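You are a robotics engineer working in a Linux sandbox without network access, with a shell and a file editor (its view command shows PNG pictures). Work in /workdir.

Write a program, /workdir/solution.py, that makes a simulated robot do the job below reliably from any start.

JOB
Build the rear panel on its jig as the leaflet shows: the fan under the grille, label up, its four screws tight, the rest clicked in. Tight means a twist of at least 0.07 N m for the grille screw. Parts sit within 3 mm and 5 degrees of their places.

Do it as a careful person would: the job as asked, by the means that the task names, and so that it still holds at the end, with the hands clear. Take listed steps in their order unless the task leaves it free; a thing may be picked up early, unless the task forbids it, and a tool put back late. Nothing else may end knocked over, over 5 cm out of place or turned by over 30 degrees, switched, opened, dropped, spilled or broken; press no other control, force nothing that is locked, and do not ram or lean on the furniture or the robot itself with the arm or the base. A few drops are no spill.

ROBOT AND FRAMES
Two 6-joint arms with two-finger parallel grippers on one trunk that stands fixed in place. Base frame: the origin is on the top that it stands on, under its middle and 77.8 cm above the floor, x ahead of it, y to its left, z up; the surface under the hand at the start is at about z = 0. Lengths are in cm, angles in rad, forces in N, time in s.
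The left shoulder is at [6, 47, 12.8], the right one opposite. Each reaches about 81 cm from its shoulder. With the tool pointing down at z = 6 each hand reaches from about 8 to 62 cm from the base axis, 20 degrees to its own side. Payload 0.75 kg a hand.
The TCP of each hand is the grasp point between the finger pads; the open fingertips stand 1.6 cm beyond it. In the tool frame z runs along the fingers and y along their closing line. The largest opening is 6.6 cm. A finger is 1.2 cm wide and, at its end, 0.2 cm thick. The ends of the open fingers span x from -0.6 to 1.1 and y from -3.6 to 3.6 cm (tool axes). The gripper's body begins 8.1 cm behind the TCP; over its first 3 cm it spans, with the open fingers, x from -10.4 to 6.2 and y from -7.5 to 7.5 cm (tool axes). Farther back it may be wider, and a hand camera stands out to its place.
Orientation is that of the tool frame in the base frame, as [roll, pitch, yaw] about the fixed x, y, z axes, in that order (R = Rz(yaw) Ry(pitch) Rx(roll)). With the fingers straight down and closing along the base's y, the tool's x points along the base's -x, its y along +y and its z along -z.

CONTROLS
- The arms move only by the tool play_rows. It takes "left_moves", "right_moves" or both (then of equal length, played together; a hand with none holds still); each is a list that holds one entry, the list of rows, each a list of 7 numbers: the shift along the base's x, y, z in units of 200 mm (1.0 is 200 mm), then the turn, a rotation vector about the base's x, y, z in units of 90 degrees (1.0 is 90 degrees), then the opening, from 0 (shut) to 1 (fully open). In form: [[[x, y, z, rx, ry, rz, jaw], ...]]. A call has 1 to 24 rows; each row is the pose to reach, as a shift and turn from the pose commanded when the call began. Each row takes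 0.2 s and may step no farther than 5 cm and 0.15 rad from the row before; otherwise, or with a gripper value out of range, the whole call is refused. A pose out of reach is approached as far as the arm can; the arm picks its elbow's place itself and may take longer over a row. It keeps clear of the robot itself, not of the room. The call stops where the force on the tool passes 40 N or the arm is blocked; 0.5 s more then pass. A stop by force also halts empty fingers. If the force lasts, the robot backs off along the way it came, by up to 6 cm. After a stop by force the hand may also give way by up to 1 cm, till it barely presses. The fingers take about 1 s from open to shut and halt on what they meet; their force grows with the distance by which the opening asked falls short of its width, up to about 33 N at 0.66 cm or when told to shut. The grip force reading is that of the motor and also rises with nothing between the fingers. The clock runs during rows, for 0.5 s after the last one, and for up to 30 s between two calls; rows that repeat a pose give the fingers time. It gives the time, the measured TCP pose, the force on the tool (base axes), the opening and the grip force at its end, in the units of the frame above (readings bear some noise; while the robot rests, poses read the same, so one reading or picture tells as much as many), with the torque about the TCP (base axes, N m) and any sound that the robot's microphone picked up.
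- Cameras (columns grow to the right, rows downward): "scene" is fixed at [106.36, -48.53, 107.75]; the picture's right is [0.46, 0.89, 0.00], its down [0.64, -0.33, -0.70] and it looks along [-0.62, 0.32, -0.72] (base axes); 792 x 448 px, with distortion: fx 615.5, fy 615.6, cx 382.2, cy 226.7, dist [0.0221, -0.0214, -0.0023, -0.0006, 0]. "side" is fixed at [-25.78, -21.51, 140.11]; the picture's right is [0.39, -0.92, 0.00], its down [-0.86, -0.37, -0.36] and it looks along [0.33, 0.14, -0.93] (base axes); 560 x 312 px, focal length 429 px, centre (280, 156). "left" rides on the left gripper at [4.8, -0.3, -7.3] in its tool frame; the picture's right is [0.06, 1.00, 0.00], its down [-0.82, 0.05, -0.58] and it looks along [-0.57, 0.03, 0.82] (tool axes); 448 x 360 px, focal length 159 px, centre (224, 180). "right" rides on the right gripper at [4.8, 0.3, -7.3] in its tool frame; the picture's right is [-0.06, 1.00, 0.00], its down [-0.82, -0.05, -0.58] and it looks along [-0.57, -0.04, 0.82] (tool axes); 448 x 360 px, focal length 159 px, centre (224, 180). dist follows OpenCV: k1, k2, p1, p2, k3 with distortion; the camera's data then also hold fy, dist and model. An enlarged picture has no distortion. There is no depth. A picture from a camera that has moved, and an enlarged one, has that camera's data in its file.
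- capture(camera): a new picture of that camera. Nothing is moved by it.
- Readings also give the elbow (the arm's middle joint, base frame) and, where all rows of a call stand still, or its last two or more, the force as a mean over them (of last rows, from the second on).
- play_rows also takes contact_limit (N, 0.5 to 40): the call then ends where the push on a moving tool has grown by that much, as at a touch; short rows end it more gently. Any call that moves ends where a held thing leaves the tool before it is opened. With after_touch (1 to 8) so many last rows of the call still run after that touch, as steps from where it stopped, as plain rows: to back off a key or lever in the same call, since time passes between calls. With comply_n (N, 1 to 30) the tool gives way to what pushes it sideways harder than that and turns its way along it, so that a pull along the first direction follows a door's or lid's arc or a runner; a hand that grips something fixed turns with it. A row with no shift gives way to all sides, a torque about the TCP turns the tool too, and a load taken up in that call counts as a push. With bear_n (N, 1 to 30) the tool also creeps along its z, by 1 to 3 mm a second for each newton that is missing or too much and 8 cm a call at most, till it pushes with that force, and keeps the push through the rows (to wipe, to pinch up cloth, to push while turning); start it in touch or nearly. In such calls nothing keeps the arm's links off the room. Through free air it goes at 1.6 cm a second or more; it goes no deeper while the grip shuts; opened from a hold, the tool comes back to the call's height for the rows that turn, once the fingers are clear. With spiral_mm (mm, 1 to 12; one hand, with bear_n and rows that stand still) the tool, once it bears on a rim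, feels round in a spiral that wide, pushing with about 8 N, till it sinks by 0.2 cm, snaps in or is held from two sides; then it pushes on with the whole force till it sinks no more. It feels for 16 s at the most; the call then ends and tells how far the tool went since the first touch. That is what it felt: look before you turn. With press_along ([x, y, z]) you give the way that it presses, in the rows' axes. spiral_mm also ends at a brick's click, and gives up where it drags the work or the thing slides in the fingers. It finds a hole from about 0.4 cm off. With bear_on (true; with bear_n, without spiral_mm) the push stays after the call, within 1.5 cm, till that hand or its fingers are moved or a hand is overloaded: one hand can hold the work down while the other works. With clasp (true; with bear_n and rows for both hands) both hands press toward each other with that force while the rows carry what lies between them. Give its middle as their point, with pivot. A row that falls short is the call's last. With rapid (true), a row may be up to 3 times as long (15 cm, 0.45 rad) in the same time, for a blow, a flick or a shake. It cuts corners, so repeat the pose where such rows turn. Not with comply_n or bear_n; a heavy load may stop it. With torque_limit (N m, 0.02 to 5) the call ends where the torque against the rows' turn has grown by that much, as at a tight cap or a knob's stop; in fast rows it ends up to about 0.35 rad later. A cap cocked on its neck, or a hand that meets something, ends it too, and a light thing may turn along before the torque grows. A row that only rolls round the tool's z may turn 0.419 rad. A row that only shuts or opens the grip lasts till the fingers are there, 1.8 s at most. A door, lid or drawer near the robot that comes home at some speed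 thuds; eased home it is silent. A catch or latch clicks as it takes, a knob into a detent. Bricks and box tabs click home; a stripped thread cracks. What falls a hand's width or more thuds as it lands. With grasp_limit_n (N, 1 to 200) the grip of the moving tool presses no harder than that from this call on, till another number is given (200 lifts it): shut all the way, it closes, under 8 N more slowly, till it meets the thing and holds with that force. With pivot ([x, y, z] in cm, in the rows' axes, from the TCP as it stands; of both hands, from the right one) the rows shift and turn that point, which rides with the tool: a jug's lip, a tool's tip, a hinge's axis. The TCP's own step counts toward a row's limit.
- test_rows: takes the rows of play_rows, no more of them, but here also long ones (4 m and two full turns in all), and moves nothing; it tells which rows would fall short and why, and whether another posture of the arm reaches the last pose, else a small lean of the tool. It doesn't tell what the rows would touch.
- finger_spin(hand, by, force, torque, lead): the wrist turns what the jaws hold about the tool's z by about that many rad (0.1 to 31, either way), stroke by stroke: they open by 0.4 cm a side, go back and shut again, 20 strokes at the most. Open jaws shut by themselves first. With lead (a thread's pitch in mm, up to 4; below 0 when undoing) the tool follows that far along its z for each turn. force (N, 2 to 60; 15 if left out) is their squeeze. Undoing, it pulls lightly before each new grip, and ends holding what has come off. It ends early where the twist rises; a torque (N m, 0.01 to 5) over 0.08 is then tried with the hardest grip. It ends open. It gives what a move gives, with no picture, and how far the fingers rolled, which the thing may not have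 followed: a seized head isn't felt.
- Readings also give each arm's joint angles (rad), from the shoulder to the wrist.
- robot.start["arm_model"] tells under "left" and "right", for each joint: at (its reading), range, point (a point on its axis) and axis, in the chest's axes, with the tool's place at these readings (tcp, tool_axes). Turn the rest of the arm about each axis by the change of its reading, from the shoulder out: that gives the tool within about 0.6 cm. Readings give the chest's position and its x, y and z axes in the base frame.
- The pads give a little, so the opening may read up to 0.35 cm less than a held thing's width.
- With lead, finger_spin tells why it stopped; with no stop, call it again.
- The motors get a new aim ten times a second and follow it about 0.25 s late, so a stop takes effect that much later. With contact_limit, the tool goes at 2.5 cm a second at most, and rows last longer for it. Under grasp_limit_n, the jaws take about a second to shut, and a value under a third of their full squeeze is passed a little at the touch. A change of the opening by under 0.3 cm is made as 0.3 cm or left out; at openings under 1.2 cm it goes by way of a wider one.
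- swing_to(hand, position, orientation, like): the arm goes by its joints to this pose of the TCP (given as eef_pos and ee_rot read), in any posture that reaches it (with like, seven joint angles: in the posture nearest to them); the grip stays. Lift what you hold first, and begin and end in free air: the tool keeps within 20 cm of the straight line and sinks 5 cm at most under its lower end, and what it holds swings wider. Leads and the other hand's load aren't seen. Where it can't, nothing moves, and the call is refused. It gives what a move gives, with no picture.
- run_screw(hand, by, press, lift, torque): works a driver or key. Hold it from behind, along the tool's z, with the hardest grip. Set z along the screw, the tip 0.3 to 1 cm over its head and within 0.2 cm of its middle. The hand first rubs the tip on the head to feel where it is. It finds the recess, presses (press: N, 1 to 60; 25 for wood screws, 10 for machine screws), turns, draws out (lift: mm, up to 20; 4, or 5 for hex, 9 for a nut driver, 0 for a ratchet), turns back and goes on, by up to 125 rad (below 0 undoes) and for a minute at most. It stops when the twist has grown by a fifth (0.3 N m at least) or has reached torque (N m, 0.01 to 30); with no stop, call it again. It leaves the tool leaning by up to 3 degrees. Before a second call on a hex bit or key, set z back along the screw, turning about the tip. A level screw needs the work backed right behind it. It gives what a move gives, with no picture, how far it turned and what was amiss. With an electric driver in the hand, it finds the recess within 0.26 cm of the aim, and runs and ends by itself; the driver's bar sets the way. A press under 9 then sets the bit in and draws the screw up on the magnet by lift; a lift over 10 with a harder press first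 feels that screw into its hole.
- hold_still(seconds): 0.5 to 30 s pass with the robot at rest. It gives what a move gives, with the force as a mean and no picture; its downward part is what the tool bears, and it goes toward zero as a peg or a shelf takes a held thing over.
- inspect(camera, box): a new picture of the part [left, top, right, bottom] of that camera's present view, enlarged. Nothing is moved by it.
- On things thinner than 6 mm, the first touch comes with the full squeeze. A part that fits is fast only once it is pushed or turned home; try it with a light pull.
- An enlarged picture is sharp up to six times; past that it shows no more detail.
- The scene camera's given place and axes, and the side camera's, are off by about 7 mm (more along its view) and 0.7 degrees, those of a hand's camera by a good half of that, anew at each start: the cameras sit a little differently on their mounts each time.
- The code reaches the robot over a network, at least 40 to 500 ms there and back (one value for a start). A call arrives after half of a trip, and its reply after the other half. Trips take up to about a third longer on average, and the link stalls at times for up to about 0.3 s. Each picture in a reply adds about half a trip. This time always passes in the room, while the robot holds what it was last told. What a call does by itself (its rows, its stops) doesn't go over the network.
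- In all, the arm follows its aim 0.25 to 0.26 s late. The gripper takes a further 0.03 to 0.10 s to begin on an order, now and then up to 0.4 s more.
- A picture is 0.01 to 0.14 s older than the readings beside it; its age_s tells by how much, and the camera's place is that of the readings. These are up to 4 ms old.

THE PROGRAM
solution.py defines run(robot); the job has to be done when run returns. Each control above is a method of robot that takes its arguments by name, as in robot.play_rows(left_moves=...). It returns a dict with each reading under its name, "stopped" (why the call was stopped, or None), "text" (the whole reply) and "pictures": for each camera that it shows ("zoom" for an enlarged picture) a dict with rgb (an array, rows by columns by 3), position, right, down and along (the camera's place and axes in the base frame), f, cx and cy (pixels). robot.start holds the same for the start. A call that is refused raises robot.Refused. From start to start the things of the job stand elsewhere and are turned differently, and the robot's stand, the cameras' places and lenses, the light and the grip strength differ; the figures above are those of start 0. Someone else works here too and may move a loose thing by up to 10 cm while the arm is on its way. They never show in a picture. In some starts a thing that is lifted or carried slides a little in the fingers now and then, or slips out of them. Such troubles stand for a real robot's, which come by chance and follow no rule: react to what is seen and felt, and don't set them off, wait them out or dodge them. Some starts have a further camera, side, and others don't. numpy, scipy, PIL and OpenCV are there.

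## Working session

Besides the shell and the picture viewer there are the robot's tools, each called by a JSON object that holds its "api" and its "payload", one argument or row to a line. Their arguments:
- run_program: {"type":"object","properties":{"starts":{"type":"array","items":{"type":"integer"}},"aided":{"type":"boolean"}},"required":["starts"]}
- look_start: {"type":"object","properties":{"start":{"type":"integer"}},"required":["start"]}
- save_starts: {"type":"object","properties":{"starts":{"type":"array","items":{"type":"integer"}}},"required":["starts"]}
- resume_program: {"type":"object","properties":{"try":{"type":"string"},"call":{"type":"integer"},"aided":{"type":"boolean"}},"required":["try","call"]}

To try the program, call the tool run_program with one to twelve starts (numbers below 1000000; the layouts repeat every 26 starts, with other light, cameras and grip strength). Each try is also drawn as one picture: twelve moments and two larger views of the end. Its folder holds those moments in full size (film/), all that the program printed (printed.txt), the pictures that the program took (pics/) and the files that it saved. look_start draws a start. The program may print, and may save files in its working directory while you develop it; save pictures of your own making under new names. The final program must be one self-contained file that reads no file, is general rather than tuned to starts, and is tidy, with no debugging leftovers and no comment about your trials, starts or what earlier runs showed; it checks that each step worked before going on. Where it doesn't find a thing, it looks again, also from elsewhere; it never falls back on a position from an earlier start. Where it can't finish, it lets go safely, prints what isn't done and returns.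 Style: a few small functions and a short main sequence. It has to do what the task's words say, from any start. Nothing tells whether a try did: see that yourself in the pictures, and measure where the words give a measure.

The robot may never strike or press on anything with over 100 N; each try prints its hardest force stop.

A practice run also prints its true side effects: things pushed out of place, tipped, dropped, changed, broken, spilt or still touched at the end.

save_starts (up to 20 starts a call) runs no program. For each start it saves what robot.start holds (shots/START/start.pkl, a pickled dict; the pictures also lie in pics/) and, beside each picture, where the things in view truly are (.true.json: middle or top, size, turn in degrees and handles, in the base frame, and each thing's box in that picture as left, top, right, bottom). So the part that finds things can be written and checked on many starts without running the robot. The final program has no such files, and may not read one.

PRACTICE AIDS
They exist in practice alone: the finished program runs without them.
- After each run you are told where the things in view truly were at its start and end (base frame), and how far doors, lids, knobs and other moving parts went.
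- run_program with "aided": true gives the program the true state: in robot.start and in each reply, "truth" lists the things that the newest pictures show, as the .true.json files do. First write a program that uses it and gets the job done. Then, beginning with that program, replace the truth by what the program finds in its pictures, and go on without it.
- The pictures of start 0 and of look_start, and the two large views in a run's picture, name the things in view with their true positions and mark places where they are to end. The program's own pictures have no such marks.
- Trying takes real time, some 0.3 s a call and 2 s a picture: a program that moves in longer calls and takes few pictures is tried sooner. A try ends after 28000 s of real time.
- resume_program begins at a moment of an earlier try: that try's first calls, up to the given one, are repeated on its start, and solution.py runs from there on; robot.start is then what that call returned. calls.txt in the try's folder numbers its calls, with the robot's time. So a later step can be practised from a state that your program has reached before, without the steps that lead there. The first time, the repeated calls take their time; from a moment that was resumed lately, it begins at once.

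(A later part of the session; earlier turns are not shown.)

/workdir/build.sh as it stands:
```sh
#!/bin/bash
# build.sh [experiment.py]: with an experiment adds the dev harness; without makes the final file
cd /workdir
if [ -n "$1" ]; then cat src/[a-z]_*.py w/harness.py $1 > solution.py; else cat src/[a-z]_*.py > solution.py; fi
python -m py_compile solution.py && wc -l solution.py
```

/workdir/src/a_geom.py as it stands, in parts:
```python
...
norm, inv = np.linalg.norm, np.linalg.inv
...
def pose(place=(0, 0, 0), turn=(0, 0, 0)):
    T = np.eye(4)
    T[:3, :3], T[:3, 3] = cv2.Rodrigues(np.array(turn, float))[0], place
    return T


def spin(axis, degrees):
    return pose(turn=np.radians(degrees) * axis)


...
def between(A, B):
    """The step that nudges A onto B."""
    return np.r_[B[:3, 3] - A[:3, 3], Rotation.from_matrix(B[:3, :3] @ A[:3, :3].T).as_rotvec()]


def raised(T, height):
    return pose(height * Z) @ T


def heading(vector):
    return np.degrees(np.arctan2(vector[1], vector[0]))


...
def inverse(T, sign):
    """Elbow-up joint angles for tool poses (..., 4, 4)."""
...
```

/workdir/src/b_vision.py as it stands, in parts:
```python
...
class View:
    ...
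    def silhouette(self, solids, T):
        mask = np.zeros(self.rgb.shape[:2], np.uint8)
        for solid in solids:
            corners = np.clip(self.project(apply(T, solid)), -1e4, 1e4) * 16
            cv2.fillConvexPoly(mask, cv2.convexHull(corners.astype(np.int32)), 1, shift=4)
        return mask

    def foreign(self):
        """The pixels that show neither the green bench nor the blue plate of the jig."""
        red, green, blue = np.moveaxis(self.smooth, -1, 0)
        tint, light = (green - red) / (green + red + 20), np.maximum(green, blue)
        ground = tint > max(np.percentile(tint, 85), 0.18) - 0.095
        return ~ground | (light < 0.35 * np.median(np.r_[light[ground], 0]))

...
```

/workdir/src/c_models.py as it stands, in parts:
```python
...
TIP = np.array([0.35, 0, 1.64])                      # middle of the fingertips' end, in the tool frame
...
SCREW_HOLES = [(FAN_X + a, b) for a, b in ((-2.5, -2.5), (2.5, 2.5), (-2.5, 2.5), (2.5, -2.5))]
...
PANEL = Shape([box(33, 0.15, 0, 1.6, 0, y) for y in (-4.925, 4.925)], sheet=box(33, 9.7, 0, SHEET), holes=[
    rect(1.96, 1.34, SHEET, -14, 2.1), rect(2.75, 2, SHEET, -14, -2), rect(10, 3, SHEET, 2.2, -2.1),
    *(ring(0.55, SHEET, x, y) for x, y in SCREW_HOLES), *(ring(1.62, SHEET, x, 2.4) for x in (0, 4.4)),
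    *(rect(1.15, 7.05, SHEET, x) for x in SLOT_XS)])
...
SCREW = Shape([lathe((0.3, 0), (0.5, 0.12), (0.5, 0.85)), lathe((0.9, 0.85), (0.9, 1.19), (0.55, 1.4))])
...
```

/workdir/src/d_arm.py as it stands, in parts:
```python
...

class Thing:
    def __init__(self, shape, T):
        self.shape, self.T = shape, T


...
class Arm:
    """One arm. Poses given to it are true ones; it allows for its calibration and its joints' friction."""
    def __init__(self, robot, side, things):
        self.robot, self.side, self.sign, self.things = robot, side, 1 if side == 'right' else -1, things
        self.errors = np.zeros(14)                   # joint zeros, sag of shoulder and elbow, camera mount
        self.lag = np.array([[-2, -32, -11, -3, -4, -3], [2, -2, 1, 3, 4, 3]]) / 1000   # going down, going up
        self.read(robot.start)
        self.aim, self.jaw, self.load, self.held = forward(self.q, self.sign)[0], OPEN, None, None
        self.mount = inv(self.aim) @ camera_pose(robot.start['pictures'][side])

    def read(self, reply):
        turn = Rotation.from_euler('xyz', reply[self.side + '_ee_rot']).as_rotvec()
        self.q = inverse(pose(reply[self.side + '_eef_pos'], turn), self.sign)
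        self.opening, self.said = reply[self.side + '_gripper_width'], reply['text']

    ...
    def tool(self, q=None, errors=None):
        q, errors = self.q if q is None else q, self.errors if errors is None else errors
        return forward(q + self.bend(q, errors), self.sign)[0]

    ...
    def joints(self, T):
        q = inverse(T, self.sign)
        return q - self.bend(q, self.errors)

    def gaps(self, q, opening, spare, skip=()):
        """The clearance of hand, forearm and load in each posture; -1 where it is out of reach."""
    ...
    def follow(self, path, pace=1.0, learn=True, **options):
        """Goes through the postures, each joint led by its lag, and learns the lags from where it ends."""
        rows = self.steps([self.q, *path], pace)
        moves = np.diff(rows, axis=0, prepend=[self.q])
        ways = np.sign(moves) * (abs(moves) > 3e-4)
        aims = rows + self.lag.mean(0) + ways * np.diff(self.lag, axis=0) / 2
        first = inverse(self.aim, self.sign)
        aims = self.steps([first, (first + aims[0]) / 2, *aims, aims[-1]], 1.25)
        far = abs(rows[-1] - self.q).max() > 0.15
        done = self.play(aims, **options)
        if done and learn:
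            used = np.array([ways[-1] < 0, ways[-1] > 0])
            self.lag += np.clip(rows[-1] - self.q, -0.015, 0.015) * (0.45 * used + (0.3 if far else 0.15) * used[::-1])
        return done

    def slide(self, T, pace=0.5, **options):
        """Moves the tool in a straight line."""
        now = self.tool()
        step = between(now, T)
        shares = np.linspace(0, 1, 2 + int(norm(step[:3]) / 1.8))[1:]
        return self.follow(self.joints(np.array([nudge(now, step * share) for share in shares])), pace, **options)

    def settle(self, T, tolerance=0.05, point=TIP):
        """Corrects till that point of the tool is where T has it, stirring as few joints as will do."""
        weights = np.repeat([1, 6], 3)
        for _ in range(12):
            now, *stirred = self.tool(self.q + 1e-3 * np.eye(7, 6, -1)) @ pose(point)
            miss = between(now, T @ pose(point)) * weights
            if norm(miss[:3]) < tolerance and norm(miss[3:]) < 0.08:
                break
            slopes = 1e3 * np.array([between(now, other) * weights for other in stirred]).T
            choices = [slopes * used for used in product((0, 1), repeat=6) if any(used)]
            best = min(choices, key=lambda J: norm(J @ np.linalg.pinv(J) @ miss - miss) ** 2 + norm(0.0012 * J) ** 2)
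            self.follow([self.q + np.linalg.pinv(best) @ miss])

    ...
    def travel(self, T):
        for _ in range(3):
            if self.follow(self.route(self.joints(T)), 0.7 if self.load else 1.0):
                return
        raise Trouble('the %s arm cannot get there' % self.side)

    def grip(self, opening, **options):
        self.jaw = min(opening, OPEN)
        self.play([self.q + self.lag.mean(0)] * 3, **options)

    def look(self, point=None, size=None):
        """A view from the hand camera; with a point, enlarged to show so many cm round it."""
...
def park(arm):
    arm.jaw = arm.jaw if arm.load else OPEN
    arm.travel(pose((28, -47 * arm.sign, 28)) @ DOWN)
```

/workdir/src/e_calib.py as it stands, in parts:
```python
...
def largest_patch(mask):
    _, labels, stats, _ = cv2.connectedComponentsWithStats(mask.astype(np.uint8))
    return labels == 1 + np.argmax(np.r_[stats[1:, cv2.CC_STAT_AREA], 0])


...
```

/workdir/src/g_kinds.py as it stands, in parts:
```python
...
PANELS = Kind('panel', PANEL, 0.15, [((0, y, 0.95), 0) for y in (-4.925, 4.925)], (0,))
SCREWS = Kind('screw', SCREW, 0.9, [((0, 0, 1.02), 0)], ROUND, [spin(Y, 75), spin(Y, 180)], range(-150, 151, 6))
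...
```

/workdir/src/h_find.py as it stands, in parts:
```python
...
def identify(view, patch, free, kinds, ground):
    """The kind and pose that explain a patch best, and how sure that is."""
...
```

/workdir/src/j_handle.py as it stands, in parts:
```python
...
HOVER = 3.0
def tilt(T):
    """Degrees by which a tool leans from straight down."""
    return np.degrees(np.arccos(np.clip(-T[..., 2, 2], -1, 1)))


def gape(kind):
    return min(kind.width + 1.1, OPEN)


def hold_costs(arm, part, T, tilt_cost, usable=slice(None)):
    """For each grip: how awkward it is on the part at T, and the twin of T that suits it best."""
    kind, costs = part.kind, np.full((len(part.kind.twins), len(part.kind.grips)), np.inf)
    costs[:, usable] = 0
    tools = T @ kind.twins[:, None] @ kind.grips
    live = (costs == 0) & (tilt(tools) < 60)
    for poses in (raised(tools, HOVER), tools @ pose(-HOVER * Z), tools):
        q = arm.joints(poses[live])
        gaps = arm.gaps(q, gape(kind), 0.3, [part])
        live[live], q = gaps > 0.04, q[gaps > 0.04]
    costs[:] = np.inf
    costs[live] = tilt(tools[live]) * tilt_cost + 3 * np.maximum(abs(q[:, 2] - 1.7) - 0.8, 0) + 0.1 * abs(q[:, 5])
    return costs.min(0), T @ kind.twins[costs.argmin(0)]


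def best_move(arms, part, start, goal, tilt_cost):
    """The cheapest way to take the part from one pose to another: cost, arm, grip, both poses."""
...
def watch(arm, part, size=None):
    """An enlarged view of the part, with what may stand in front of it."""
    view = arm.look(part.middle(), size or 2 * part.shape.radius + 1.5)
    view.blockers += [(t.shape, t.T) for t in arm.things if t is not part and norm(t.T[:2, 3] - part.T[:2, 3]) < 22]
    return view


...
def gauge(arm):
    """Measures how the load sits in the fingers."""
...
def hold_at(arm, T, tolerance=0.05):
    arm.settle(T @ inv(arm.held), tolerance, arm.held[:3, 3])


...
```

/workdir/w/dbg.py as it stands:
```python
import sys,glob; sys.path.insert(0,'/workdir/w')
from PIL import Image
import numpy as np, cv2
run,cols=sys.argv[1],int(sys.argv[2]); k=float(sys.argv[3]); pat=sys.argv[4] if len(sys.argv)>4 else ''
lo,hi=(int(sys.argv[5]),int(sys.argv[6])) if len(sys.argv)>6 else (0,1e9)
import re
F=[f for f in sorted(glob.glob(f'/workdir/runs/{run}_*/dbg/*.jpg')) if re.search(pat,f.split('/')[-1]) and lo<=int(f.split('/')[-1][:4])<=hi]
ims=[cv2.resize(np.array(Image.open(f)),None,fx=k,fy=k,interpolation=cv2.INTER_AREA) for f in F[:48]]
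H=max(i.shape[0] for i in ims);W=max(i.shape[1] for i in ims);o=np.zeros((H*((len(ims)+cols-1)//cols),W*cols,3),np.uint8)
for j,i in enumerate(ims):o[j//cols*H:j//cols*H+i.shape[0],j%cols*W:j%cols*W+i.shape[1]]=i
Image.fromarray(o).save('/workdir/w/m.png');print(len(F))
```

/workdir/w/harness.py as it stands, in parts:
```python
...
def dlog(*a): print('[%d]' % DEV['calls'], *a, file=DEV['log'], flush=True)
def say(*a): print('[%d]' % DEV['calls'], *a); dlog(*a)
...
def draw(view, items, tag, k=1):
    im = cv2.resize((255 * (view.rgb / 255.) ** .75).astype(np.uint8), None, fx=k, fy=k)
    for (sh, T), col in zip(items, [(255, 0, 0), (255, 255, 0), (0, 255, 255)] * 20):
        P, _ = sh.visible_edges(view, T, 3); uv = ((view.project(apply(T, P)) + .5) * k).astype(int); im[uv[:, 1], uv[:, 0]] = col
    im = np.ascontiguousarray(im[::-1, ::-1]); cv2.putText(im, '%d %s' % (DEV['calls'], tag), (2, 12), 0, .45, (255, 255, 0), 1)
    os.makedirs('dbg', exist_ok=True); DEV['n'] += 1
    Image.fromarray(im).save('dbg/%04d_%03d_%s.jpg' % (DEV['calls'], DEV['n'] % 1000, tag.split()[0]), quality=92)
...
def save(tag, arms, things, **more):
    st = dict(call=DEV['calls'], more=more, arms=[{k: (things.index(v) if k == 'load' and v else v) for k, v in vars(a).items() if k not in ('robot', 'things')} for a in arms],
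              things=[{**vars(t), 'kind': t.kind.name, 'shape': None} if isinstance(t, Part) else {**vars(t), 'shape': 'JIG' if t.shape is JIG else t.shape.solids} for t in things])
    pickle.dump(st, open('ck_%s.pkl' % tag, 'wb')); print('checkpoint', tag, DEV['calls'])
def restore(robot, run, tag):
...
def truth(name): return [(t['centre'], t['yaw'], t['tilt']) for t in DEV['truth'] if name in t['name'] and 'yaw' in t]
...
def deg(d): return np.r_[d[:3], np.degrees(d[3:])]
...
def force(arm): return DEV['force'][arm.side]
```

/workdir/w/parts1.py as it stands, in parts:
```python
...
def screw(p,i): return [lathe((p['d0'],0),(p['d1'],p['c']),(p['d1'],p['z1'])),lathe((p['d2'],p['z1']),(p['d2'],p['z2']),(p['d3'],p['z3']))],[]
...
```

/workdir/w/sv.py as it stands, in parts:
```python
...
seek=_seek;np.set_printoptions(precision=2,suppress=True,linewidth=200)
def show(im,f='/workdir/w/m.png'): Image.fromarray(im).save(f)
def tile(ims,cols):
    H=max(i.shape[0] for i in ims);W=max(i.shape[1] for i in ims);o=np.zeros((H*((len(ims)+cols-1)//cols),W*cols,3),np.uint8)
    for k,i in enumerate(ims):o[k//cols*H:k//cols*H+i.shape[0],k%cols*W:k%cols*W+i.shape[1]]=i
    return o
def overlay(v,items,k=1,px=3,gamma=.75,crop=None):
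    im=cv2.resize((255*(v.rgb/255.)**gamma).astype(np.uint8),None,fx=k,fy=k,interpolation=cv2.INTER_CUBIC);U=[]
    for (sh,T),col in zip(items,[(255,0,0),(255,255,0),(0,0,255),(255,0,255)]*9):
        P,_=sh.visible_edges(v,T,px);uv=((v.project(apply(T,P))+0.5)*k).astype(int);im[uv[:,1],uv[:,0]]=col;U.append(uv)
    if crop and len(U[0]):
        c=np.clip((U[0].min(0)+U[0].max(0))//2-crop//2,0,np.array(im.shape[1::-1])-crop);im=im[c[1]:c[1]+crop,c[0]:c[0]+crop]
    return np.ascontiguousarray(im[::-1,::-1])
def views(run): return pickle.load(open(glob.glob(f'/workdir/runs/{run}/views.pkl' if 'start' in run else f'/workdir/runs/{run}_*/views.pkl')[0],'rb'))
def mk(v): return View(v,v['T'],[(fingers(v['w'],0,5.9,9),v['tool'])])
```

View /workdir/w/m.png

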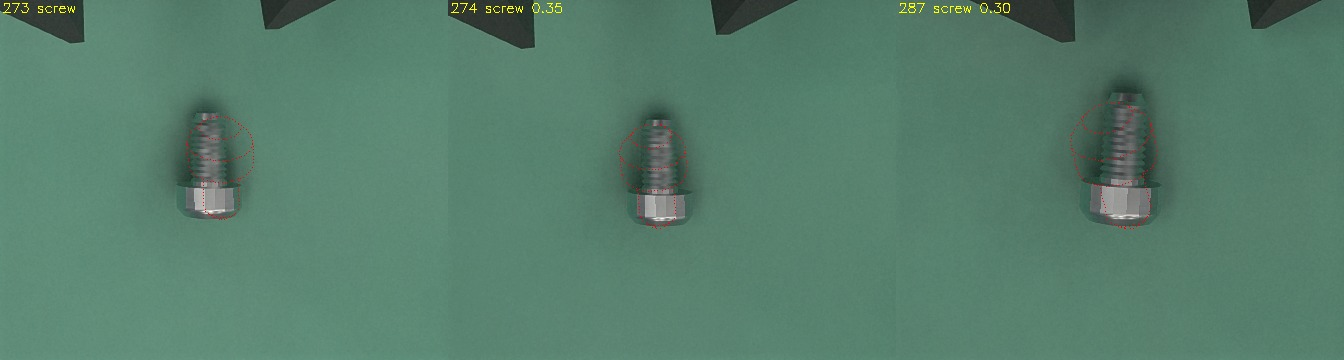

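```bash
cd /workdir; cut -c1-200 runs/024_start0/dev.txt | tail -22; cat > w/t9.py <<'EOF'
exec(open('/workdir/w/sv.py').read())
V=views('024'); ims=[]
for d in V:
    v=mk(d); free=1-v.silhouette(v.blockers[0][0].solids,v.blockers[0][1]); free=cv2.erode(free,np.ones((15,15)))
    m=v.foreign()&(free>0); m=cv2.morphologyEx(m.astype(np.uint8),cv2.MORPH_CLOSE,np.ones((5,5)))
    p=largest_patch(m).astype(np.uint8)
    r=identify(v,p,free,[SCREWS],0); print([(round(x[0],2)) for x in r], r[0][2][:3,3], r[0][2][:3,2])
    f=seek(v,SCREW,r[0][2],(0.1,0.1,0.05,.01,.01,.08)); print(f.share,f.T[:3,3],f.T[:3,2])
    ims+=[overlay(v,[(SCREW,r[0][2])],3,crop=440),overlay(v,[(SCREW,f.T)],3,crop=440),cv2.resize(np.dstack([p*255]*3),None,fx=1,fy=1)[::-1,::-1]]
show(tile(ims[3:],3))
EOF
python w/t9.py
```

```text
[269] left inf 134.94660334492082 149.88549377430698 [ 0.   -0.5   0.87] [-0.   -0.87 -0.5 ]
[269] right 1.3511903170567536 45.05339665507921 30.027613829560757 [ 0.17  0.47 -0.87] [-0.3  -0.81 -0.5 ]
[270] play_rows right {'right_moves': 24} t 495.1 [24.09, -16.15, 36.04] F [-0.6, -1.4, 4.8] w 1.98 0.1  
[271] play_rows right {'right_moves': 24} t 500.9 [13.45, -12.29, 4.3] F [1.0, -1.0, 1.3] w 1.98 0.0  
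[272] play_rows right {'right_moves': 1} t 502.0 [13.43, -12.34, 4.25] F [-0.1, -0.8, 1.5] w 1.98 0.1  
[274] fit screw share 0.35 moved [ 0.21 -0.01  0.01  0.11  0.02  2.7 ] at [13.32 -7.29  0.46]
[274] [([12.6, -8.2, 0.4], -49.0, 75), ([36.3, -19.0, 0.4], -42.0, 75), ([34.5, -28.6, 10.1], -90.0, 1)]
[275] play_rows right {'right_moves': 5} t 505.1 [15.64, -11.67, 2.49] F [-1.2, -4.4, 1.5] w 1.98 0.1  
[276] play_rows right {'right_moves': 4} t 506.7 [15.53, -10.9, 3.13] F [-0.5, 1.7, 1.5] w 1.98 0.0  
[277] play_rows right {'right_moves': 4} t 508.4 [14.03, -11.07, 2.66] F [0.0, 0.7, 2.8] w 1.98 0.1  
[278] play_rows right {'right_moves': 4} t 510.1 [13.47, -11.41, 2.12] F [0.6, 0.3, 2.7] w 1.98 0.1  
[279] play_rows right {'right_moves': 4} t 511.8 [13.25, -11.5, 1.89] F [0.5, -2.8, 4.8] w 1.96 0.0  
[280] play_rows right {'right_moves': 4} t 513.4 [13.41, -11.11, 1.93] F [-0.6, 0.2, 2.8] w 1.98 0.1  
[281] play_rows right {'right_moves': 4} t 515.1 [13.08, -11.41, 1.91] F [1.5, -8.3, 17.3] w 1.96 0.1  
[282] play_rows right {'right_moves': 4} t 516.8 [13.12, -11.13, 1.92] F [0.0, -9.5, 12.3] w 1.96 0.2  
[283] play_rows right {'right_moves': 4} t 518.4 [12.95, -11.24, 1.95] F [5.8, -4.9, 18.6] w 1.99 1.5  
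[284] play_rows right {'right_moves': 4} t 520.1 [12.77, -11.41, 1.93] F [3.9, -6.9, 17.2] w 1.99 0.9  
[285] play_rows right {'right_moves': 4} t 521.8 [12.69, -11.22, 1.94] F [2.2, -17.3, 20.7] w 1.98 0.1  
[286] play_rows right {'right_moves': 4} t 523.4 [12.73, -11.1, 1.96] F [-3.1, -20.0, 22.8] w 1.92 0.1  
[287] fit screw share 0.30 moved [-0.14  0.02  0.   -0.11  0.03  9.6 ] at [13.18 -7.27  0.46]
[0.74, 0] [13.17 -8.6   0.21] [0.1  0.96 0.26]
0.46342778 [13.22 -8.52  0.22] [0.07 0.96 0.26]
[0.75, 0] [13.17 -8.62  0.21] [0.1  0.96 0.26]
0.4346466 [13.21 -8.52  0.21] [0.08 0.96 0.26]
[0.71, 0] [13.18 -8.59  0.21] [0.1  0.96 0.26]
0.4084637 [13.22 -8.52  0.2 ] [0.08 0.96 0.26]
```

View /workdir/w/m.png

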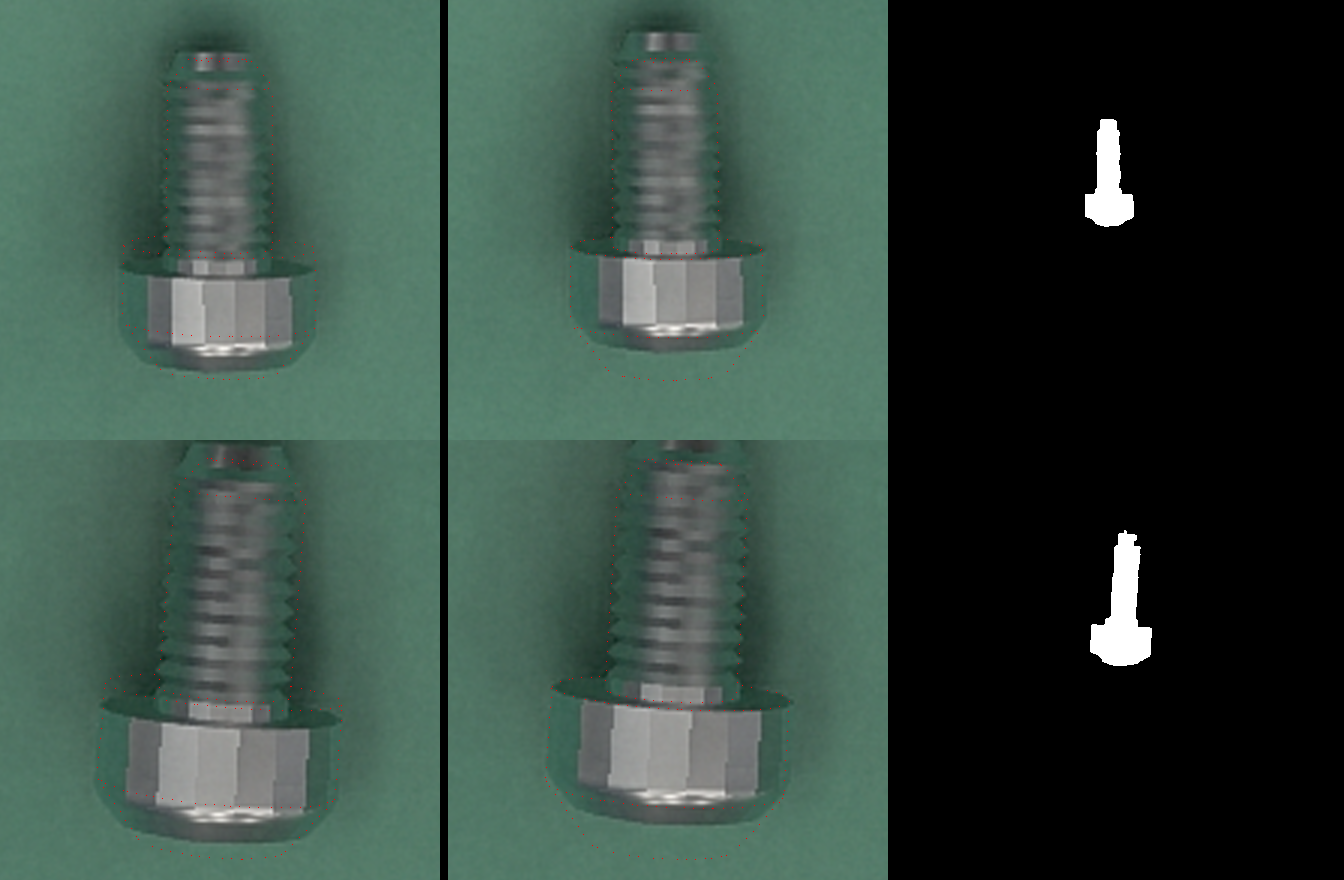

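```bash
cd /workdir; cat > w/t10.py <<'EOF'
exec(open('/workdir/w/sv.py').read())
V=views('024')
for d in V: print(d['q'], d['tool'][:3,3], d['tool'][:3,2])
st=pickle.load(open('/workdir/runs/024_start0/ck_f.pkl','rb'))
print(st['arms'][1]['lag']*1000, np.degrees(st['arms'][1]['errors'][:8]))
EOF
python w/t10.py; python - <<'EOF'
import pickle
s=pickle.load(open('/workdir/shots/0/start.pkl','rb'))
for j in s['arm_model']['right']['joints'] if 'joints' in s['arm_model']['right'] else s['arm_model']['right'].items(): print(j)
EOF
```

```text
[ 1.22 -0.05  2.52  1.56  0.26  1.34] [ 13.8  -12.22   4.02] [-0.01  0.64 -0.77]
[ 1.22 -0.05  2.52  1.56  0.26  1.34] [ 13.8  -12.24   4.01] [-0.01  0.64 -0.77]
[1.22 0.08 2.51 1.93 0.34 0.91] [ 12.92 -11.16   1.51] [-0.07  0.65 -0.76]
[[ 12.24  29.52  33.28  74.81  33.71 -94.83]
 [ 32.08 117.07  58.53 106.88  68.47 -63.65]] [ 0.48  0.41 -0.29 -0.93 -1.96  0.82 -0.04 -0.  ]
('at', [0.95522, 0.57352, 0.0, 0.73409, 0.0, 1.84726, 0.95312])
('range', [[-3.05433, 3.05433], [-1.81514, 1.22173], [0.0, 0.0], [0.03491, 3.10669], [-3.05433, 3.05433], [-1.8326, 2.19911], [-3.05433, 3.05433]])
('point', [[6.0, -47.0, -4.8], [6.0, -47.0, 0.0], [6.0, -47.0, 0.0], [18.29, -29.62, 21.97], [29.44, -13.86, 27.17], [35.01, -5.97, 29.78], [34.93, -6.09, 19.3]])
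('axis', [[0.0, 0.0, 1.0], [-0.8165, 0.5774, 0.0], [0.0, 0.0, 0.0], [-0.8165, 0.5774, 0.0], [0.5575, 0.7884, 0.2601], [-0.8165, 0.5774, 0.0], [-0.0076, -0.0108, -0.9999]])
('slides', [False, False, False, False, False, False, False])
('tcp', [34.87, -6.19, 9.8])
('tool_axes', [[-1.0, -0.0013, 0.0069], [-0.0013, 0.9999, -0.0108], [-0.0068, -0.0108, -0.9999]])
```

```bash
cd /workdir; python - <<'EOF'
s=open('src/d_arm.py').read()
s=s.replace("""        self.lag = np.array([[-2, -32, -11, -3, -4, -3], [2, -2, 1, 3, 4, 3]]) / 1000   # going down, going up
""","""        self.lag = USUAL_LAG
""")
s=s.replace("""class Thing:""","""USUAL_LAG = np.array([[-2, -32, -11, -3, -4, -3], [2, -2, 1, 3, 4, 3]]) / 1000   # of joints going down, going up


class Thing:""")
s=s.replace("""            self.lag += np.clip(rows[-1] - self.q, -0.015, 0.015) * (0.45 * used + (0.3 if far else 0.15) * used[::-1])
""","""            change = np.clip(rows[-1] - self.q, -0.015, 0.015) * (0.45 * used + (0.3 if far else 0.15) * used[::-1])
            self.lag = USUAL_LAG + np.clip(self.lag + change - USUAL_LAG, -0.025, 0.025)
""")
s=s.replace("""        for _ in range(12):
            now, *stirred""","""        if norm(between(self.tool(), T)[:3]) > 0.4:
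            self.slide(T)
        for _ in range(8):
            now, *stirred""")
s=s.replace("""            if norm(miss[:3]) < tolerance and norm(miss[3:]) < 0.08:""","""            if norm(miss[:3]) < tolerance and norm(miss[3:]) < 0.08 or norm(miss) > 1:""")
open('src/d_arm.py','w').write(s)
s=open('src/j_handle.py').read()
s=s.replace("gaps > 0.04, q[gaps > 0.04]","(gaps > 0.04) & (q[:, 4] > 0.5), q[(gaps > 0.04) & (q[:, 4] > 0.5)]")
open('src/j_handle.py','w').write(s)
EOF
cat > exp/e9.py <<'EOF'
def by_mask(arm, part, ground=0):
    v = watch(arm, part); free = 1 - cv2.dilate(v.silhouette(v.blockers[0][0].solids, v.blockers[0][1]), np.ones((15, 15)))
    m = cv2.morphologyEx((v.foreign() & (free > 0)).astype(np.uint8), cv2.MORPH_CLOSE, np.ones((5, 5)))
    r = identify(v, largest_patch(m).astype(np.uint8), free, [part.kind], ground)[0]
    draw(v, [(part.shape, r[2])], 'mask %.2f' % r[0]); dlog('mask', r[0], r[2][:3, 3], r[2][:3, 2]); return r[2]
def nearest_twin(part, T): return min(T @ part.kind.twins, key=lambda t: norm(between(t, part.T)[3:]))
def experiment(robot):
    arms, things, jig = restore(robot, '023', 'e'); L, R = arms
    of = lambda k: [t for t in things if getattr(t, 'kind', None) is k]
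    panel, = of(PANELS); screw = of(SCREWS)[1]
    screw.T = pose((13.17, -8.6, 0.21)) @ spin(Z, heading((.1, .96))) @ spin(Y, 75)
    goal = panel.T @ pose((*SCREW_HOLES[0], 0.05))
    K = SCREWS; tipdir = np.linalg.inv(K.grips)[:, :3, :3] @ -Z; ang = np.degrees(np.arctan2(tipdir[:, 0], tipdir[:, 2]))
    K.costs = K.costs + abs(ang - 42) * .3
    moves = [best_move([a], screw, screw.T, raised(goal, .2), 0.03) for a in arms]
    for m in moves: say(m[1].side, m[0], tilt(m[3] @ m[2]), tilt(m[4] @ m[2]), (m[4] @ m[2])[:3, 2], m[1].joints(m[3] @ m[2]), m[1].joints(m[4] @ m[2]), inv(m[2])[:3, 3])
    cost, arm, grip, screw.T, target = min(moves, key=lambda m: m[0])
    arm.jaw = gape(SCREWS); arm.travel(screw.T @ grip @ pose(-HOVER * Z)); screw.T = nearest_twin(screw, by_mask(arm, screw))
    arm.settle(screw.T @ grip @ pose(-1.2 * Z), 0.1); screw.T = nearest_twin(screw, by_mask(arm, screw))
    arm.slide(screw.T @ grip, .2, learn=False); say(deg(between(screw.T @ grip @ pose(TIP), arm.tool() @ pose(TIP))))
    arm.settle(screw.T @ grip, .06); draw(watch(arm, screw), [(SCREW, screw.T)], 'down')
    arm.grip(0); draw(watch(arm, screw), [(SCREW, screw.T)], 'shut'); arm.load, arm.held = screw, inv(arm.tool()) @ screw.T
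    arm.slide(raised(arm.tool(), 3)); screw.T = arm.tool() @ arm.held; draw(watch(arm, screw), [(SCREW, screw.T)], 'up'); h = arm.held
    gauge(arm); say(deg(between(h, arm.held)), arm.opening); arm.held = h
    arm.travel(raised(target, 1.2) @ inv(arm.held)); screw.T = arm.tool() @ arm.held; draw(watch(arm, screw, 5), [(SCREW, screw.T), (PANEL, panel.T)], 'over')
    gauge(arm); say(deg(between(h, arm.held)), arm.opening); arm.held = h
    save('g', arms, things, grip=grip, target=target)
EOF
./build.sh exp/e9.py
```

```text
1039 solution.py
```

{"api": "resume_program", "payload": {
  "try": "023_start0",
  "call": 269,
  "aided": true
}}

```text
start 0: the program ran to its end; ended at 539 s after 32 calls; force stops 0; side effects: rp screw2 is still touched; rp screw2 does not stay where it was left; picture: runs/025_start0/film.png
truly, at the start (base frame, cm): exhaust fan middle [15.1, -4.4, 1.3], turned -85.0 degrees; rear panel middle [40.4, 1.8, 0.8], turned -90.0 degrees; grille screw middle [32.8, -8.6, 0.7], turned 41.0 degrees; grille screw middle [26.7, -5.8, 1.4], turned -34.0 degrees; grille screw middle [36.3, -19.0, 0.4], turned 0.0 degrees; power inlet middle [33.5, 45.3, 1.3], turned 176.0 degrees; snap-in rocker middle [25.5, 34.8, 0.8], turned -49.0 degrees; port blank middle [33.0, 25.5, 0.9], turned -155.0 degrees; grommet middle [22.8, -46.9, 0.7], turned 113.0 degrees; grommet middle [14.6, -30.0, 0.7], turned 161.0 degrees; slot blank middle [49.0, 23.5, 0.9], turned -67.0 degrees; slot blank middle [40.6, 37.5, 0.9], turned 177.0 degrees; slot blank middle [21.9, 27.4, 0.9], turned -115.0 degrees; slot blank middle [17.6, 15.4, 0.9], turned -177.0 degrees; cross screwdriver middle [34.5, -28.6, 10.1], turned -90.0 degrees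; rear panel leaflet middle [59.3, -2.6, 13.3], turned -89.0 degrees
truly, at the end (base frame, cm): exhaust fan middle [25.8, 6.0, 2.3], turned -90.0 degrees; rear panel middle [25.8, -2.0, 4.3], turned -90.0 degrees; grille screw middle [23.6, 8.2, 5.9], turned -137.0 degrees; grille screw middle [36.3, -19.0, 0.4], turned -42.0 degrees; power inlet middle [33.5, 45.3, 1.3], turned 176.0 degrees; snap-in rocker middle [25.5, 34.8, 0.8], turned -49.0 degrees; port blank middle [33.0, 25.5, 0.9], turned -155.0 degrees; grommet middle [22.8, -46.9, 0.7], turned 113.0 degrees; grommet middle [14.6, -30.0, 0.7], turned 161.0 degrees; slot blank middle [49.0, 23.5, 0.9], turned -67.0 degrees; slot blank middle [40.6, 37.5, 0.9], turned 177.0 degrees; slot blank middle [21.9, 27.4, 0.9], turned -115.0 degrees; slot blank middle [17.6, 15.4, 0.9], turned -177.0 degrees; exhaust fan rotor middle [25.8, 6.0, 2.2], turned to -0.0 degrees (shut 0.0, open 360.0); rear panel leaflet middle [59.3, -2.6, 13.3], turned -89.0 degrees; cross screwdriver middle [34.5, -28.6, 10.1], turned -90.0 degrees
truly, parts that move: exhaust fan rotor turns from 0 (shut) to 360 (open) degrees: -0 at the start, -0 to -0 on the way, -0 at the end
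[269] left 4.109664157170769 26.999999999999996 47.88675558174801 [-0.   -0.74 -0.67] [1.39 0.53 1.61 0.26 0.6  2.71] [ 0.9   0.11  2.31  1.58  0.52 -2.02] [0.91 0.   2.05]
[269] right 1.984144388093076 32.99999999999999 41.85415811897878 [ 0.58  0.34 -0.74] [ 1.4   0.73  1.28 -0.02  1.74 -0.07] [ 1.44  0.59  1.43 -0.81  0.84  1.42] [0.83 0.   2.13]
[283] [ 0.06  0.03  0.2   0.45 -0.18  0.  ]
[297] [ 0.09 -0.13 -0.04  1.02 14.39  1.48] 0.78
[301] [ 0.11 -0.12 -0.07  1.6  15.16  0.02] 0.78
checkpoint g 301
real 18 s, 301 calls
```

```bash
cd /workdir; python w/dbg.py 025 3 1; cut -c1-200 runs/025_start0/dev.txt | tail -n +3
```

```text
8
[270] play_rows right {'right_moves': 24} t 494.8 [13.56, -6.11, 5.01] F [-0.4, 1.9, 3.8] w 1.98 0.1  
[271] play_rows right {'right_moves': 1} t 495.8 [13.55, -6.15, 4.91] F [0.9, 1.9, 3.1] w 1.98 0.1  
[272] mask 0.8047738693467337 [13.25 -8.78  0.21] [0.07 0.96 0.26]
[273] play_rows right {'right_moves': 4} t 498.2 [13.38, -7.17, 3.4] F [2.3, 10.5, -1.3] w 1.98 0.1  
[274] play_rows right {'right_moves': 3} t 499.6 [13.38, -7.11, 3.45] F [-1.2, -9.1, -0.5] w 1.98 0.1  
[275] play_rows right {'right_moves': 3} t 501.1 [13.3, -7.03, 3.47] F [-0.8, -6.9, 1.2] w 1.98 0.0  
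[276] play_rows right {'right_moves': 3} t 502.6 [13.49, -6.86, 3.56] F [-2.1, -9.5, 0.2] w 1.98 0.2  
[277] play_rows right {'right_moves': 3} t 504.0 [13.4, -6.84, 3.59] F [0.8, 2.3, 1.2] w 1.98 0.1  
[278] play_rows right {'right_moves': 3} t 505.5 [13.41, -6.85, 3.58] F [-0.2, -0.7, 0.0] w 1.98 0.0  
[279] play_rows right {'right_moves': 3} t 506.9 [13.42, -6.86, 3.57] F [0.2, 4.5, 2.3] w 1.98 0.0  
[280] play_rows right {'right_moves': 3} t 508.4 [13.35, -6.84, 3.52] F [0.7, 4.5, 1.2] w 1.98 0.0  
[281] play_rows right {'right_moves': 3} t 509.8 [13.41, -6.86, 3.48] F [-1.8, -2.4, 0.0] w 1.98 0.1  
[282] mask 0.8284323666599067 [13.23 -8.76  0.21] [0.1  0.96 0.26]
[283] play_rows right {'right_moves': 5} t 512.3 [13.38, -7.54, 2.32] F [-0.4, 1.9, -0.1] w 1.98 0.1  
[283] [ 0.06  0.03  0.2   0.45 -0.18  0.  ]
[284] play_rows right {'right_moves': 3} t 513.8 [13.38, -7.56, 2.32] F [1.9, 2.3, 0.2] w 1.98 0.0  
[285] play_rows right {'right_moves': 3} t 515.3 [13.31, -7.46, 2.27] F [1.2, 5.6, -0.2] w 1.98 0.1  
[286] play_rows right {'right_moves': 3} t 516.7 [13.4, -7.56, 2.27] F [-0.2, 2.1, -0.6] w 1.98 0.0  
[287] play_rows right {'right_moves': 3} t 518.2 [13.35, -7.57, 2.27] F [0.6, 5.1, -0.5] w 1.98 0.1  
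[288] play_rows right {'right_moves': 3} t 519.6 [13.36, -7.57, 2.26] F [-0.2, 1.4, -0.2] w 1.98 0.2  
[289] play_rows right {'right_moves': 3} t 521.1 [13.37, -7.57, 2.27] F [0.0, 1.0, -0.6] w 1.98 0.2  
[290] play_rows right {'right_moves': 3} t 522.5 [13.33, -7.61, 2.44] F [-0.8, -8.0, -1.7] w 1.98 0.0  
[291] play_rows right {'right_moves': 3} t 524.1 [13.34, -7.59, 2.46] F [-1.2, -2.6, 0.0] w 1.98 0.2  
[293] play_rows right {'right_moves': 3} t 526.1 [13.43, -7.58, 2.48] F [0.6, 9.9, 0.7] w 0.78 32.3  
[295] play_rows right {'right_moves': 4} t 528.3 [13.57, -7.36, 5.86] F [-0.9, -0.9, -5.4] w 0.78 32.7  
[297] fit screw share 0.68 moved [  0.13  -0.06   0.08 -14.49  -0.18  -0.59] at [13.48 -8.56  3.66]
[297] [ 0.09 -0.13 -0.04  1.02 14.39  1.48] 0.78
[298] play_rows right {'right_moves': 24} t 535.3 [23.3, 4.49, 10.2] F [2.3, 14.1, -0.6] w 0.78 32.8  
[299] play_rows right {'right_moves': 7} t 537.6 [23.8, 6.9, 7.5] F [-0.6, 1.1, 3.3] w 0.78 33.0  
[301] fit screw share 0.79 moved [-0.05 -0.17 -0.02 -8.32 12.69 -1.47] at [24.31  8.34  5.23]
[301] [ 0.11 -0.12 -0.07  1.6  15.16  0.02] 0.78
```

View /workdir/w/m.png

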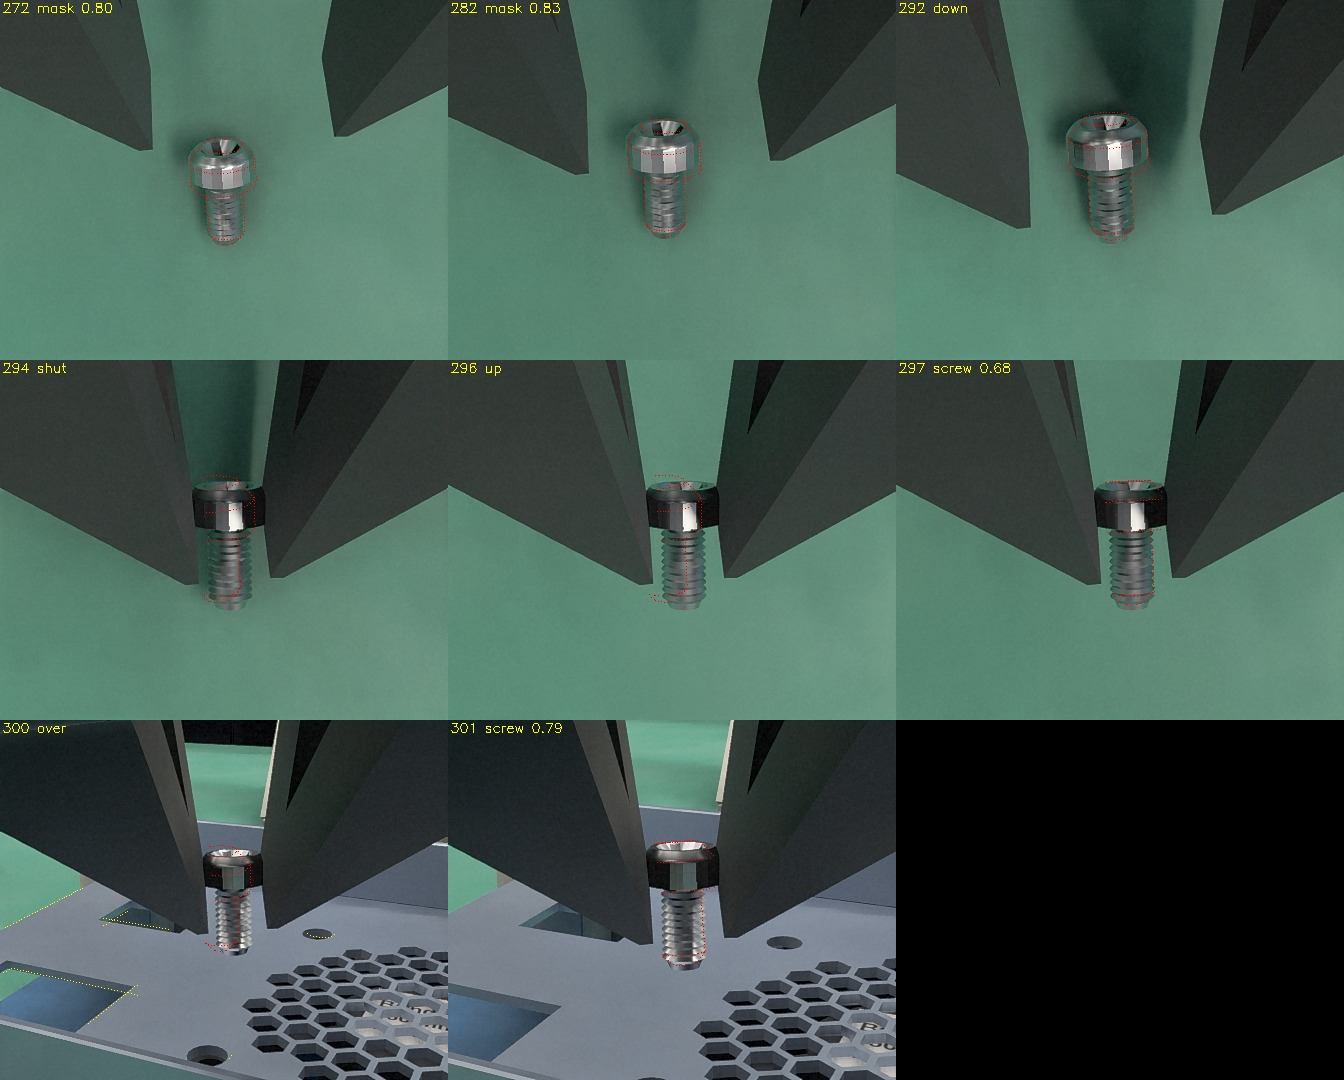

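```bash
cd /workdir; cat >> w/harness.py <<'EOF'
_follow = Arm.follow
def _follow2(s, path, *a, **k):
    q0 = s.q; r = _follow(s, path, *a, **k); m = lambda v: (np.array(v) * 1000).round().astype(int).tolist()
    dlog('   follow want', m(path[-1] - q0), 'miss', m(path[-1] - s.q), 'aim-q', m(inverse(s.aim, s.sign) - s.q), 'tip miss', (between(s.tool() @ pose(TIP), s.tool(path[-1]) @ pose(TIP))[:3]).round(2))
    return r
Arm.follow = _follow2
def by_mask(arm, part, ground=0):
    v = watch(arm, part); free = 1 - cv2.dilate(v.silhouette(v.blockers[0][0].solids, v.blockers[0][1]), np.ones((15, 15)))
    m = cv2.morphologyEx((v.foreign() & (free > 0)).astype(np.uint8), cv2.MORPH_CLOSE, np.ones((5, 5)))
    r = identify(v, largest_patch(m).astype(np.uint8), free, [part.kind], ground)[0]
    draw(v, [(part.shape, r[2])], 'mask %.2f' % r[0]); dlog('mask', r[0], r[2][:3, 3], r[2][:3, 2]); return r[2]
def nearest_twin(part, T): return min(T @ part.kind.twins, key=lambda t: norm(between(t, part.T)[3:]))
EOF
cat > exp/e10.py <<'EOF'
def experiment(robot):
    arms, things, jig = restore(robot, '025', 'g'); L, R = arms; arm = R
    of = lambda k: [t for t in things if getattr(t, 'kind', None) is k]
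    panel, = of(PANELS); screw = arm.load
    arm.lag = USUAL_LAG + np.clip(arm.lag - USUAL_LAG, -.025, .025); dlog(arm.lag * 1000)
    gauge(arm); gauge(arm)
    goal = panel.T @ pose((*SCREW_HOLES[0], 0))
    tools = goal @ screw.kind.twins @ inv(arm.held); q = arm.joints(tools); g = arm.gaps(q, 2, .3, [screw])
    for t, a, b in zip(tools, q, g): dlog(t[:3, 2], a, b)
    ok = np.flatnonzero((g > .1) & (q[:, 4] > .55)); best = ok[np.argmin(abs(q[ok] - arm.q).max(1))]; target = goal @ screw.kind.twins[best]; say(tools[best][:3, 2], q[best])
    arm.travel(raised(target, 1.2) @ inv(arm.held)); gauge(arm)
    v = arm.look(target[:3, 3] + Z * .5, 7); v.blockers.append((SCREW, screw.T)); f = seek(v, PANEL, panel.T, (.1, .1, .1, .005, .005, .005), pose(target[:3, 3]))
    target = f.T @ inv(panel.T) @ target; say('local', deg(between(goal, f.T @ inv(panel.T) @ goal)))
    hold_at(arm, raised(target, .4), .04); say(deg(between(target, arm.tool() @ arm.held))); screw.T = arm.tool() @ arm.held
    draw(watch(arm, screw, 4), [(SCREW, screw.T), (PANEL, f.T)], 'over')
    save('h', arms, things, target=target)
    for d in (0.05, -0.15, -0.4):
        arm.slide(raised(target, d) @ inv(arm.held), .1, learn=False); say(d, deg(between(target, arm.tool() @ arm.held)), force(arm)); screw.T = arm.tool() @ arm.held
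        draw(watch(arm, screw, 4), [(SCREW, screw.T), (PANEL, f.T)], 'in'); say(truth('screw')[0])
    save('i', arms, things, target=target)
    arm.grip(1.6); draw(watch(arm, screw, 4), [(SCREW, screw.T), (PANEL, f.T)], 'open'); say(truth('screw')[0]); arm.load = None
    arm.slide(arm.tool() @ pose(-HOVER * Z)); draw(watch(arm, screw, 4), [(SCREW, screw.T), (PANEL, f.T)], 'away'); say(truth('screw')[0])
    park(arm); save('j', arms, things, target=target)
EOF
./build.sh exp/e10.py
```

```text
1047 solution.py
```

{"api": "resume_program", "payload": {
  "try": "025_start0",
  "call": 301,
  "aided": true
}}

```text
start 0: the program ran to its end; ended at 540 s after 2 calls; force stops 0; side effects: rp screw2 is still touched; rp screw2 does not stay where it was left; picture: runs/026_start0/film.png
truly, at the start (base frame, cm): exhaust fan middle [15.1, -4.4, 1.3], turned -85.0 degrees; rear panel middle [40.4, 1.8, 0.8], turned -90.0 degrees; grille screw middle [32.8, -8.6, 0.7], turned 41.0 degrees; grille screw middle [26.7, -5.8, 1.4], turned -34.0 degrees; grille screw middle [36.3, -19.0, 0.4], turned 0.0 degrees; power inlet middle [33.5, 45.3, 1.3], turned 176.0 degrees; snap-in rocker middle [25.5, 34.8, 0.8], turned -49.0 degrees; port blank middle [33.0, 25.5, 0.9], turned -155.0 degrees; grommet middle [22.8, -46.9, 0.7], turned 113.0 degrees; grommet middle [14.6, -30.0, 0.7], turned 161.0 degrees; slot blank middle [49.0, 23.5, 0.9], turned -67.0 degrees; slot blank middle [40.6, 37.5, 0.9], turned 177.0 degrees; slot blank middle [21.9, 27.4, 0.9], turned -115.0 degrees; slot blank middle [17.6, 15.4, 0.9], turned -177.0 degrees; cross screwdriver middle [34.5, -28.6, 10.1], turned -90.0 degrees; rear panel leaflet middle [59.3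, -2.6, 13.3], turned -89.0 degrees
truly, at the end (base frame, cm): exhaust fan middle [25.8, 6.0, 2.3], turned -90.0 degrees; rear panel middle [25.8, -2.0, 4.3], turned -90.0 degrees; grille screw middle [23.6, 8.2, 5.8], turned -137.0 degrees; grille screw middle [36.3, -19.0, 0.4], turned -42.0 degrees; power inlet middle [33.5, 45.3, 1.3], turned 176.0 degrees; snap-in rocker middle [25.5, 34.8, 0.8], turned -49.0 degrees; port blank middle [33.0, 25.5, 0.9], turned -155.0 degrees; grommet middle [22.8, -46.9, 0.7], turned 113.0 degrees; grommet middle [14.6, -30.0, 0.7], turned 161.0 degrees; slot blank middle [49.0, 23.5, 0.9], turned -67.0 degrees; slot blank middle [40.6, 37.5, 0.9], turned 177.0 degrees; slot blank middle [21.9, 27.4, 0.9], turned -115.0 degrees; slot blank middle [17.6, 15.4, 0.9], turned -177.0 degrees; exhaust fan rotor middle [25.8, 6.0, 2.2], turned to -0.0 degrees (shut 0.0, open 360.0); rear panel leaflet middle [59.3, -2.6, 13.3], turned -89.0 degrees; cross screwdriver middle [34.5, -28.6, 10.1], turned -90.0 degrees
truly, parts that move: exhaust fan rotor turns from 0 (shut) to 360 (open) degrees: -0 at the start, -0 to -0 on the way, -0 at the end
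Traceback (most recent call last):
  File "solution.py", line 1005, in run
    try: experiment(Spy(robot))
         ~~~~~~~~~~^^^^^^^^^^^^
  File "solution.py", line 1034, in experiment
    ok = np.flatnonzero((g > .1) & (q[:, 4] > .55)); best = ok[np.argmin(abs(q[ok] - arm.q).max(1))]; target = goal @ screw.kind.twins[best]; say(tools[best][:3, 2], q[best])
                                                               ~~~~~~~~~^^^^^^^^^^^^^^^^^^^^^^^^^^^
ValueError: attempt to get argmin of an empty sequence

real 14 s, 303 calls
```

```bash
cd /workdir; python w/dbg.py 026 4 .8; cut -c1-200 runs/026_start0/dev.txt | grep -v play_rows
```

```text
2
[301] [[-12.   -11.5    4.25  16.7  -28.55   2.19]
 [ -4.4   16.25  18.74  21.78 -18.08  10.22]]
[302] fit screw share 0.80 moved [-0.05 -0.17 -0.02 -8.3  12.64 -1.53] at [24.31  8.34  5.2 ]
[303] fit screw share 0.83 moved [ 0.    0.03 -0.01  0.3   1.04 -0.12] at [24.31  8.35  5.17]
[303] [ 0.02 -0.85 -0.53] [ 1.33  1.32  0.2  -0.39  2.61  2.64] -1.0
[303] [ 0.31 -0.79 -0.53] [ 1.41  1.32  0.2  -0.69  2.46  2.26] -1.0
[303] [ 0.56 -0.63 -0.53] [ 1.48  1.32  0.2  -0.87  2.26  1.99] -1.0
[303] [ 0.74 -0.4  -0.53] [ 1.54  1.32  0.2  -0.96  2.03  1.78] -1.0
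[303] [ 0.84 -0.12 -0.53] [ 1.57  1.04  0.76 -0.98  1.61  1.84] -2.0851032957724662
[303] [ 0.83  0.17 -0.53] [ 1.57  0.77  1.29 -1.12  1.2   1.91] -1.928270386760957
[303] [ 0.72  0.45 -0.53] [ 1.51  0.59  1.63 -1.37  0.83  1.97] -0.3426036753598014
[303] [ 0.53  0.67 -0.53] [ 1.4   0.48  1.84 -1.83  0.48  2.16] -0.34262055536778213
[303] [ 0.27  0.81 -0.53] [ 1.25  0.45  1.91 -3.1   0.26  3.12] -1.0
[303] [-0.03  0.85 -0.53] [ 1.09  0.48  1.84  1.89  0.47 -2.18] -0.3129873049936025
[303] [-0.31  0.79 -0.52] [ 0.98  0.59  1.63  1.42  0.82 -1.98] -0.08722025245079612
[303] [-0.57  0.64 -0.52] [ 0.93  0.76  1.3   1.16  1.19 -1.92] -1.4872011919740296
[303] [-0.75  0.41 -0.52] [ 0.93  1.03  0.77  1.02  1.6  -1.85] -0.22910159260508278
[303] [-0.84  0.13 -0.52] [ 0.96  1.32  0.2   1.    2.02 -1.79] -1.0
[303] [-0.83 -0.17 -0.52] [ 1.01  1.32  0.2   0.91  2.25 -1.99] -1.0
[303] [-0.73 -0.44 -0.53] [ 1.08  1.32  0.2   0.74  2.45 -2.26] -1.0
[303] [-0.53 -0.66 -0.53] [ 1.16  1.33  0.2   0.45  2.6  -2.63] -1.0
[303] [-0.27 -0.8  -0.53] [ 1.25  1.33  0.2   0.03  2.66 -3.13] -1.0
```

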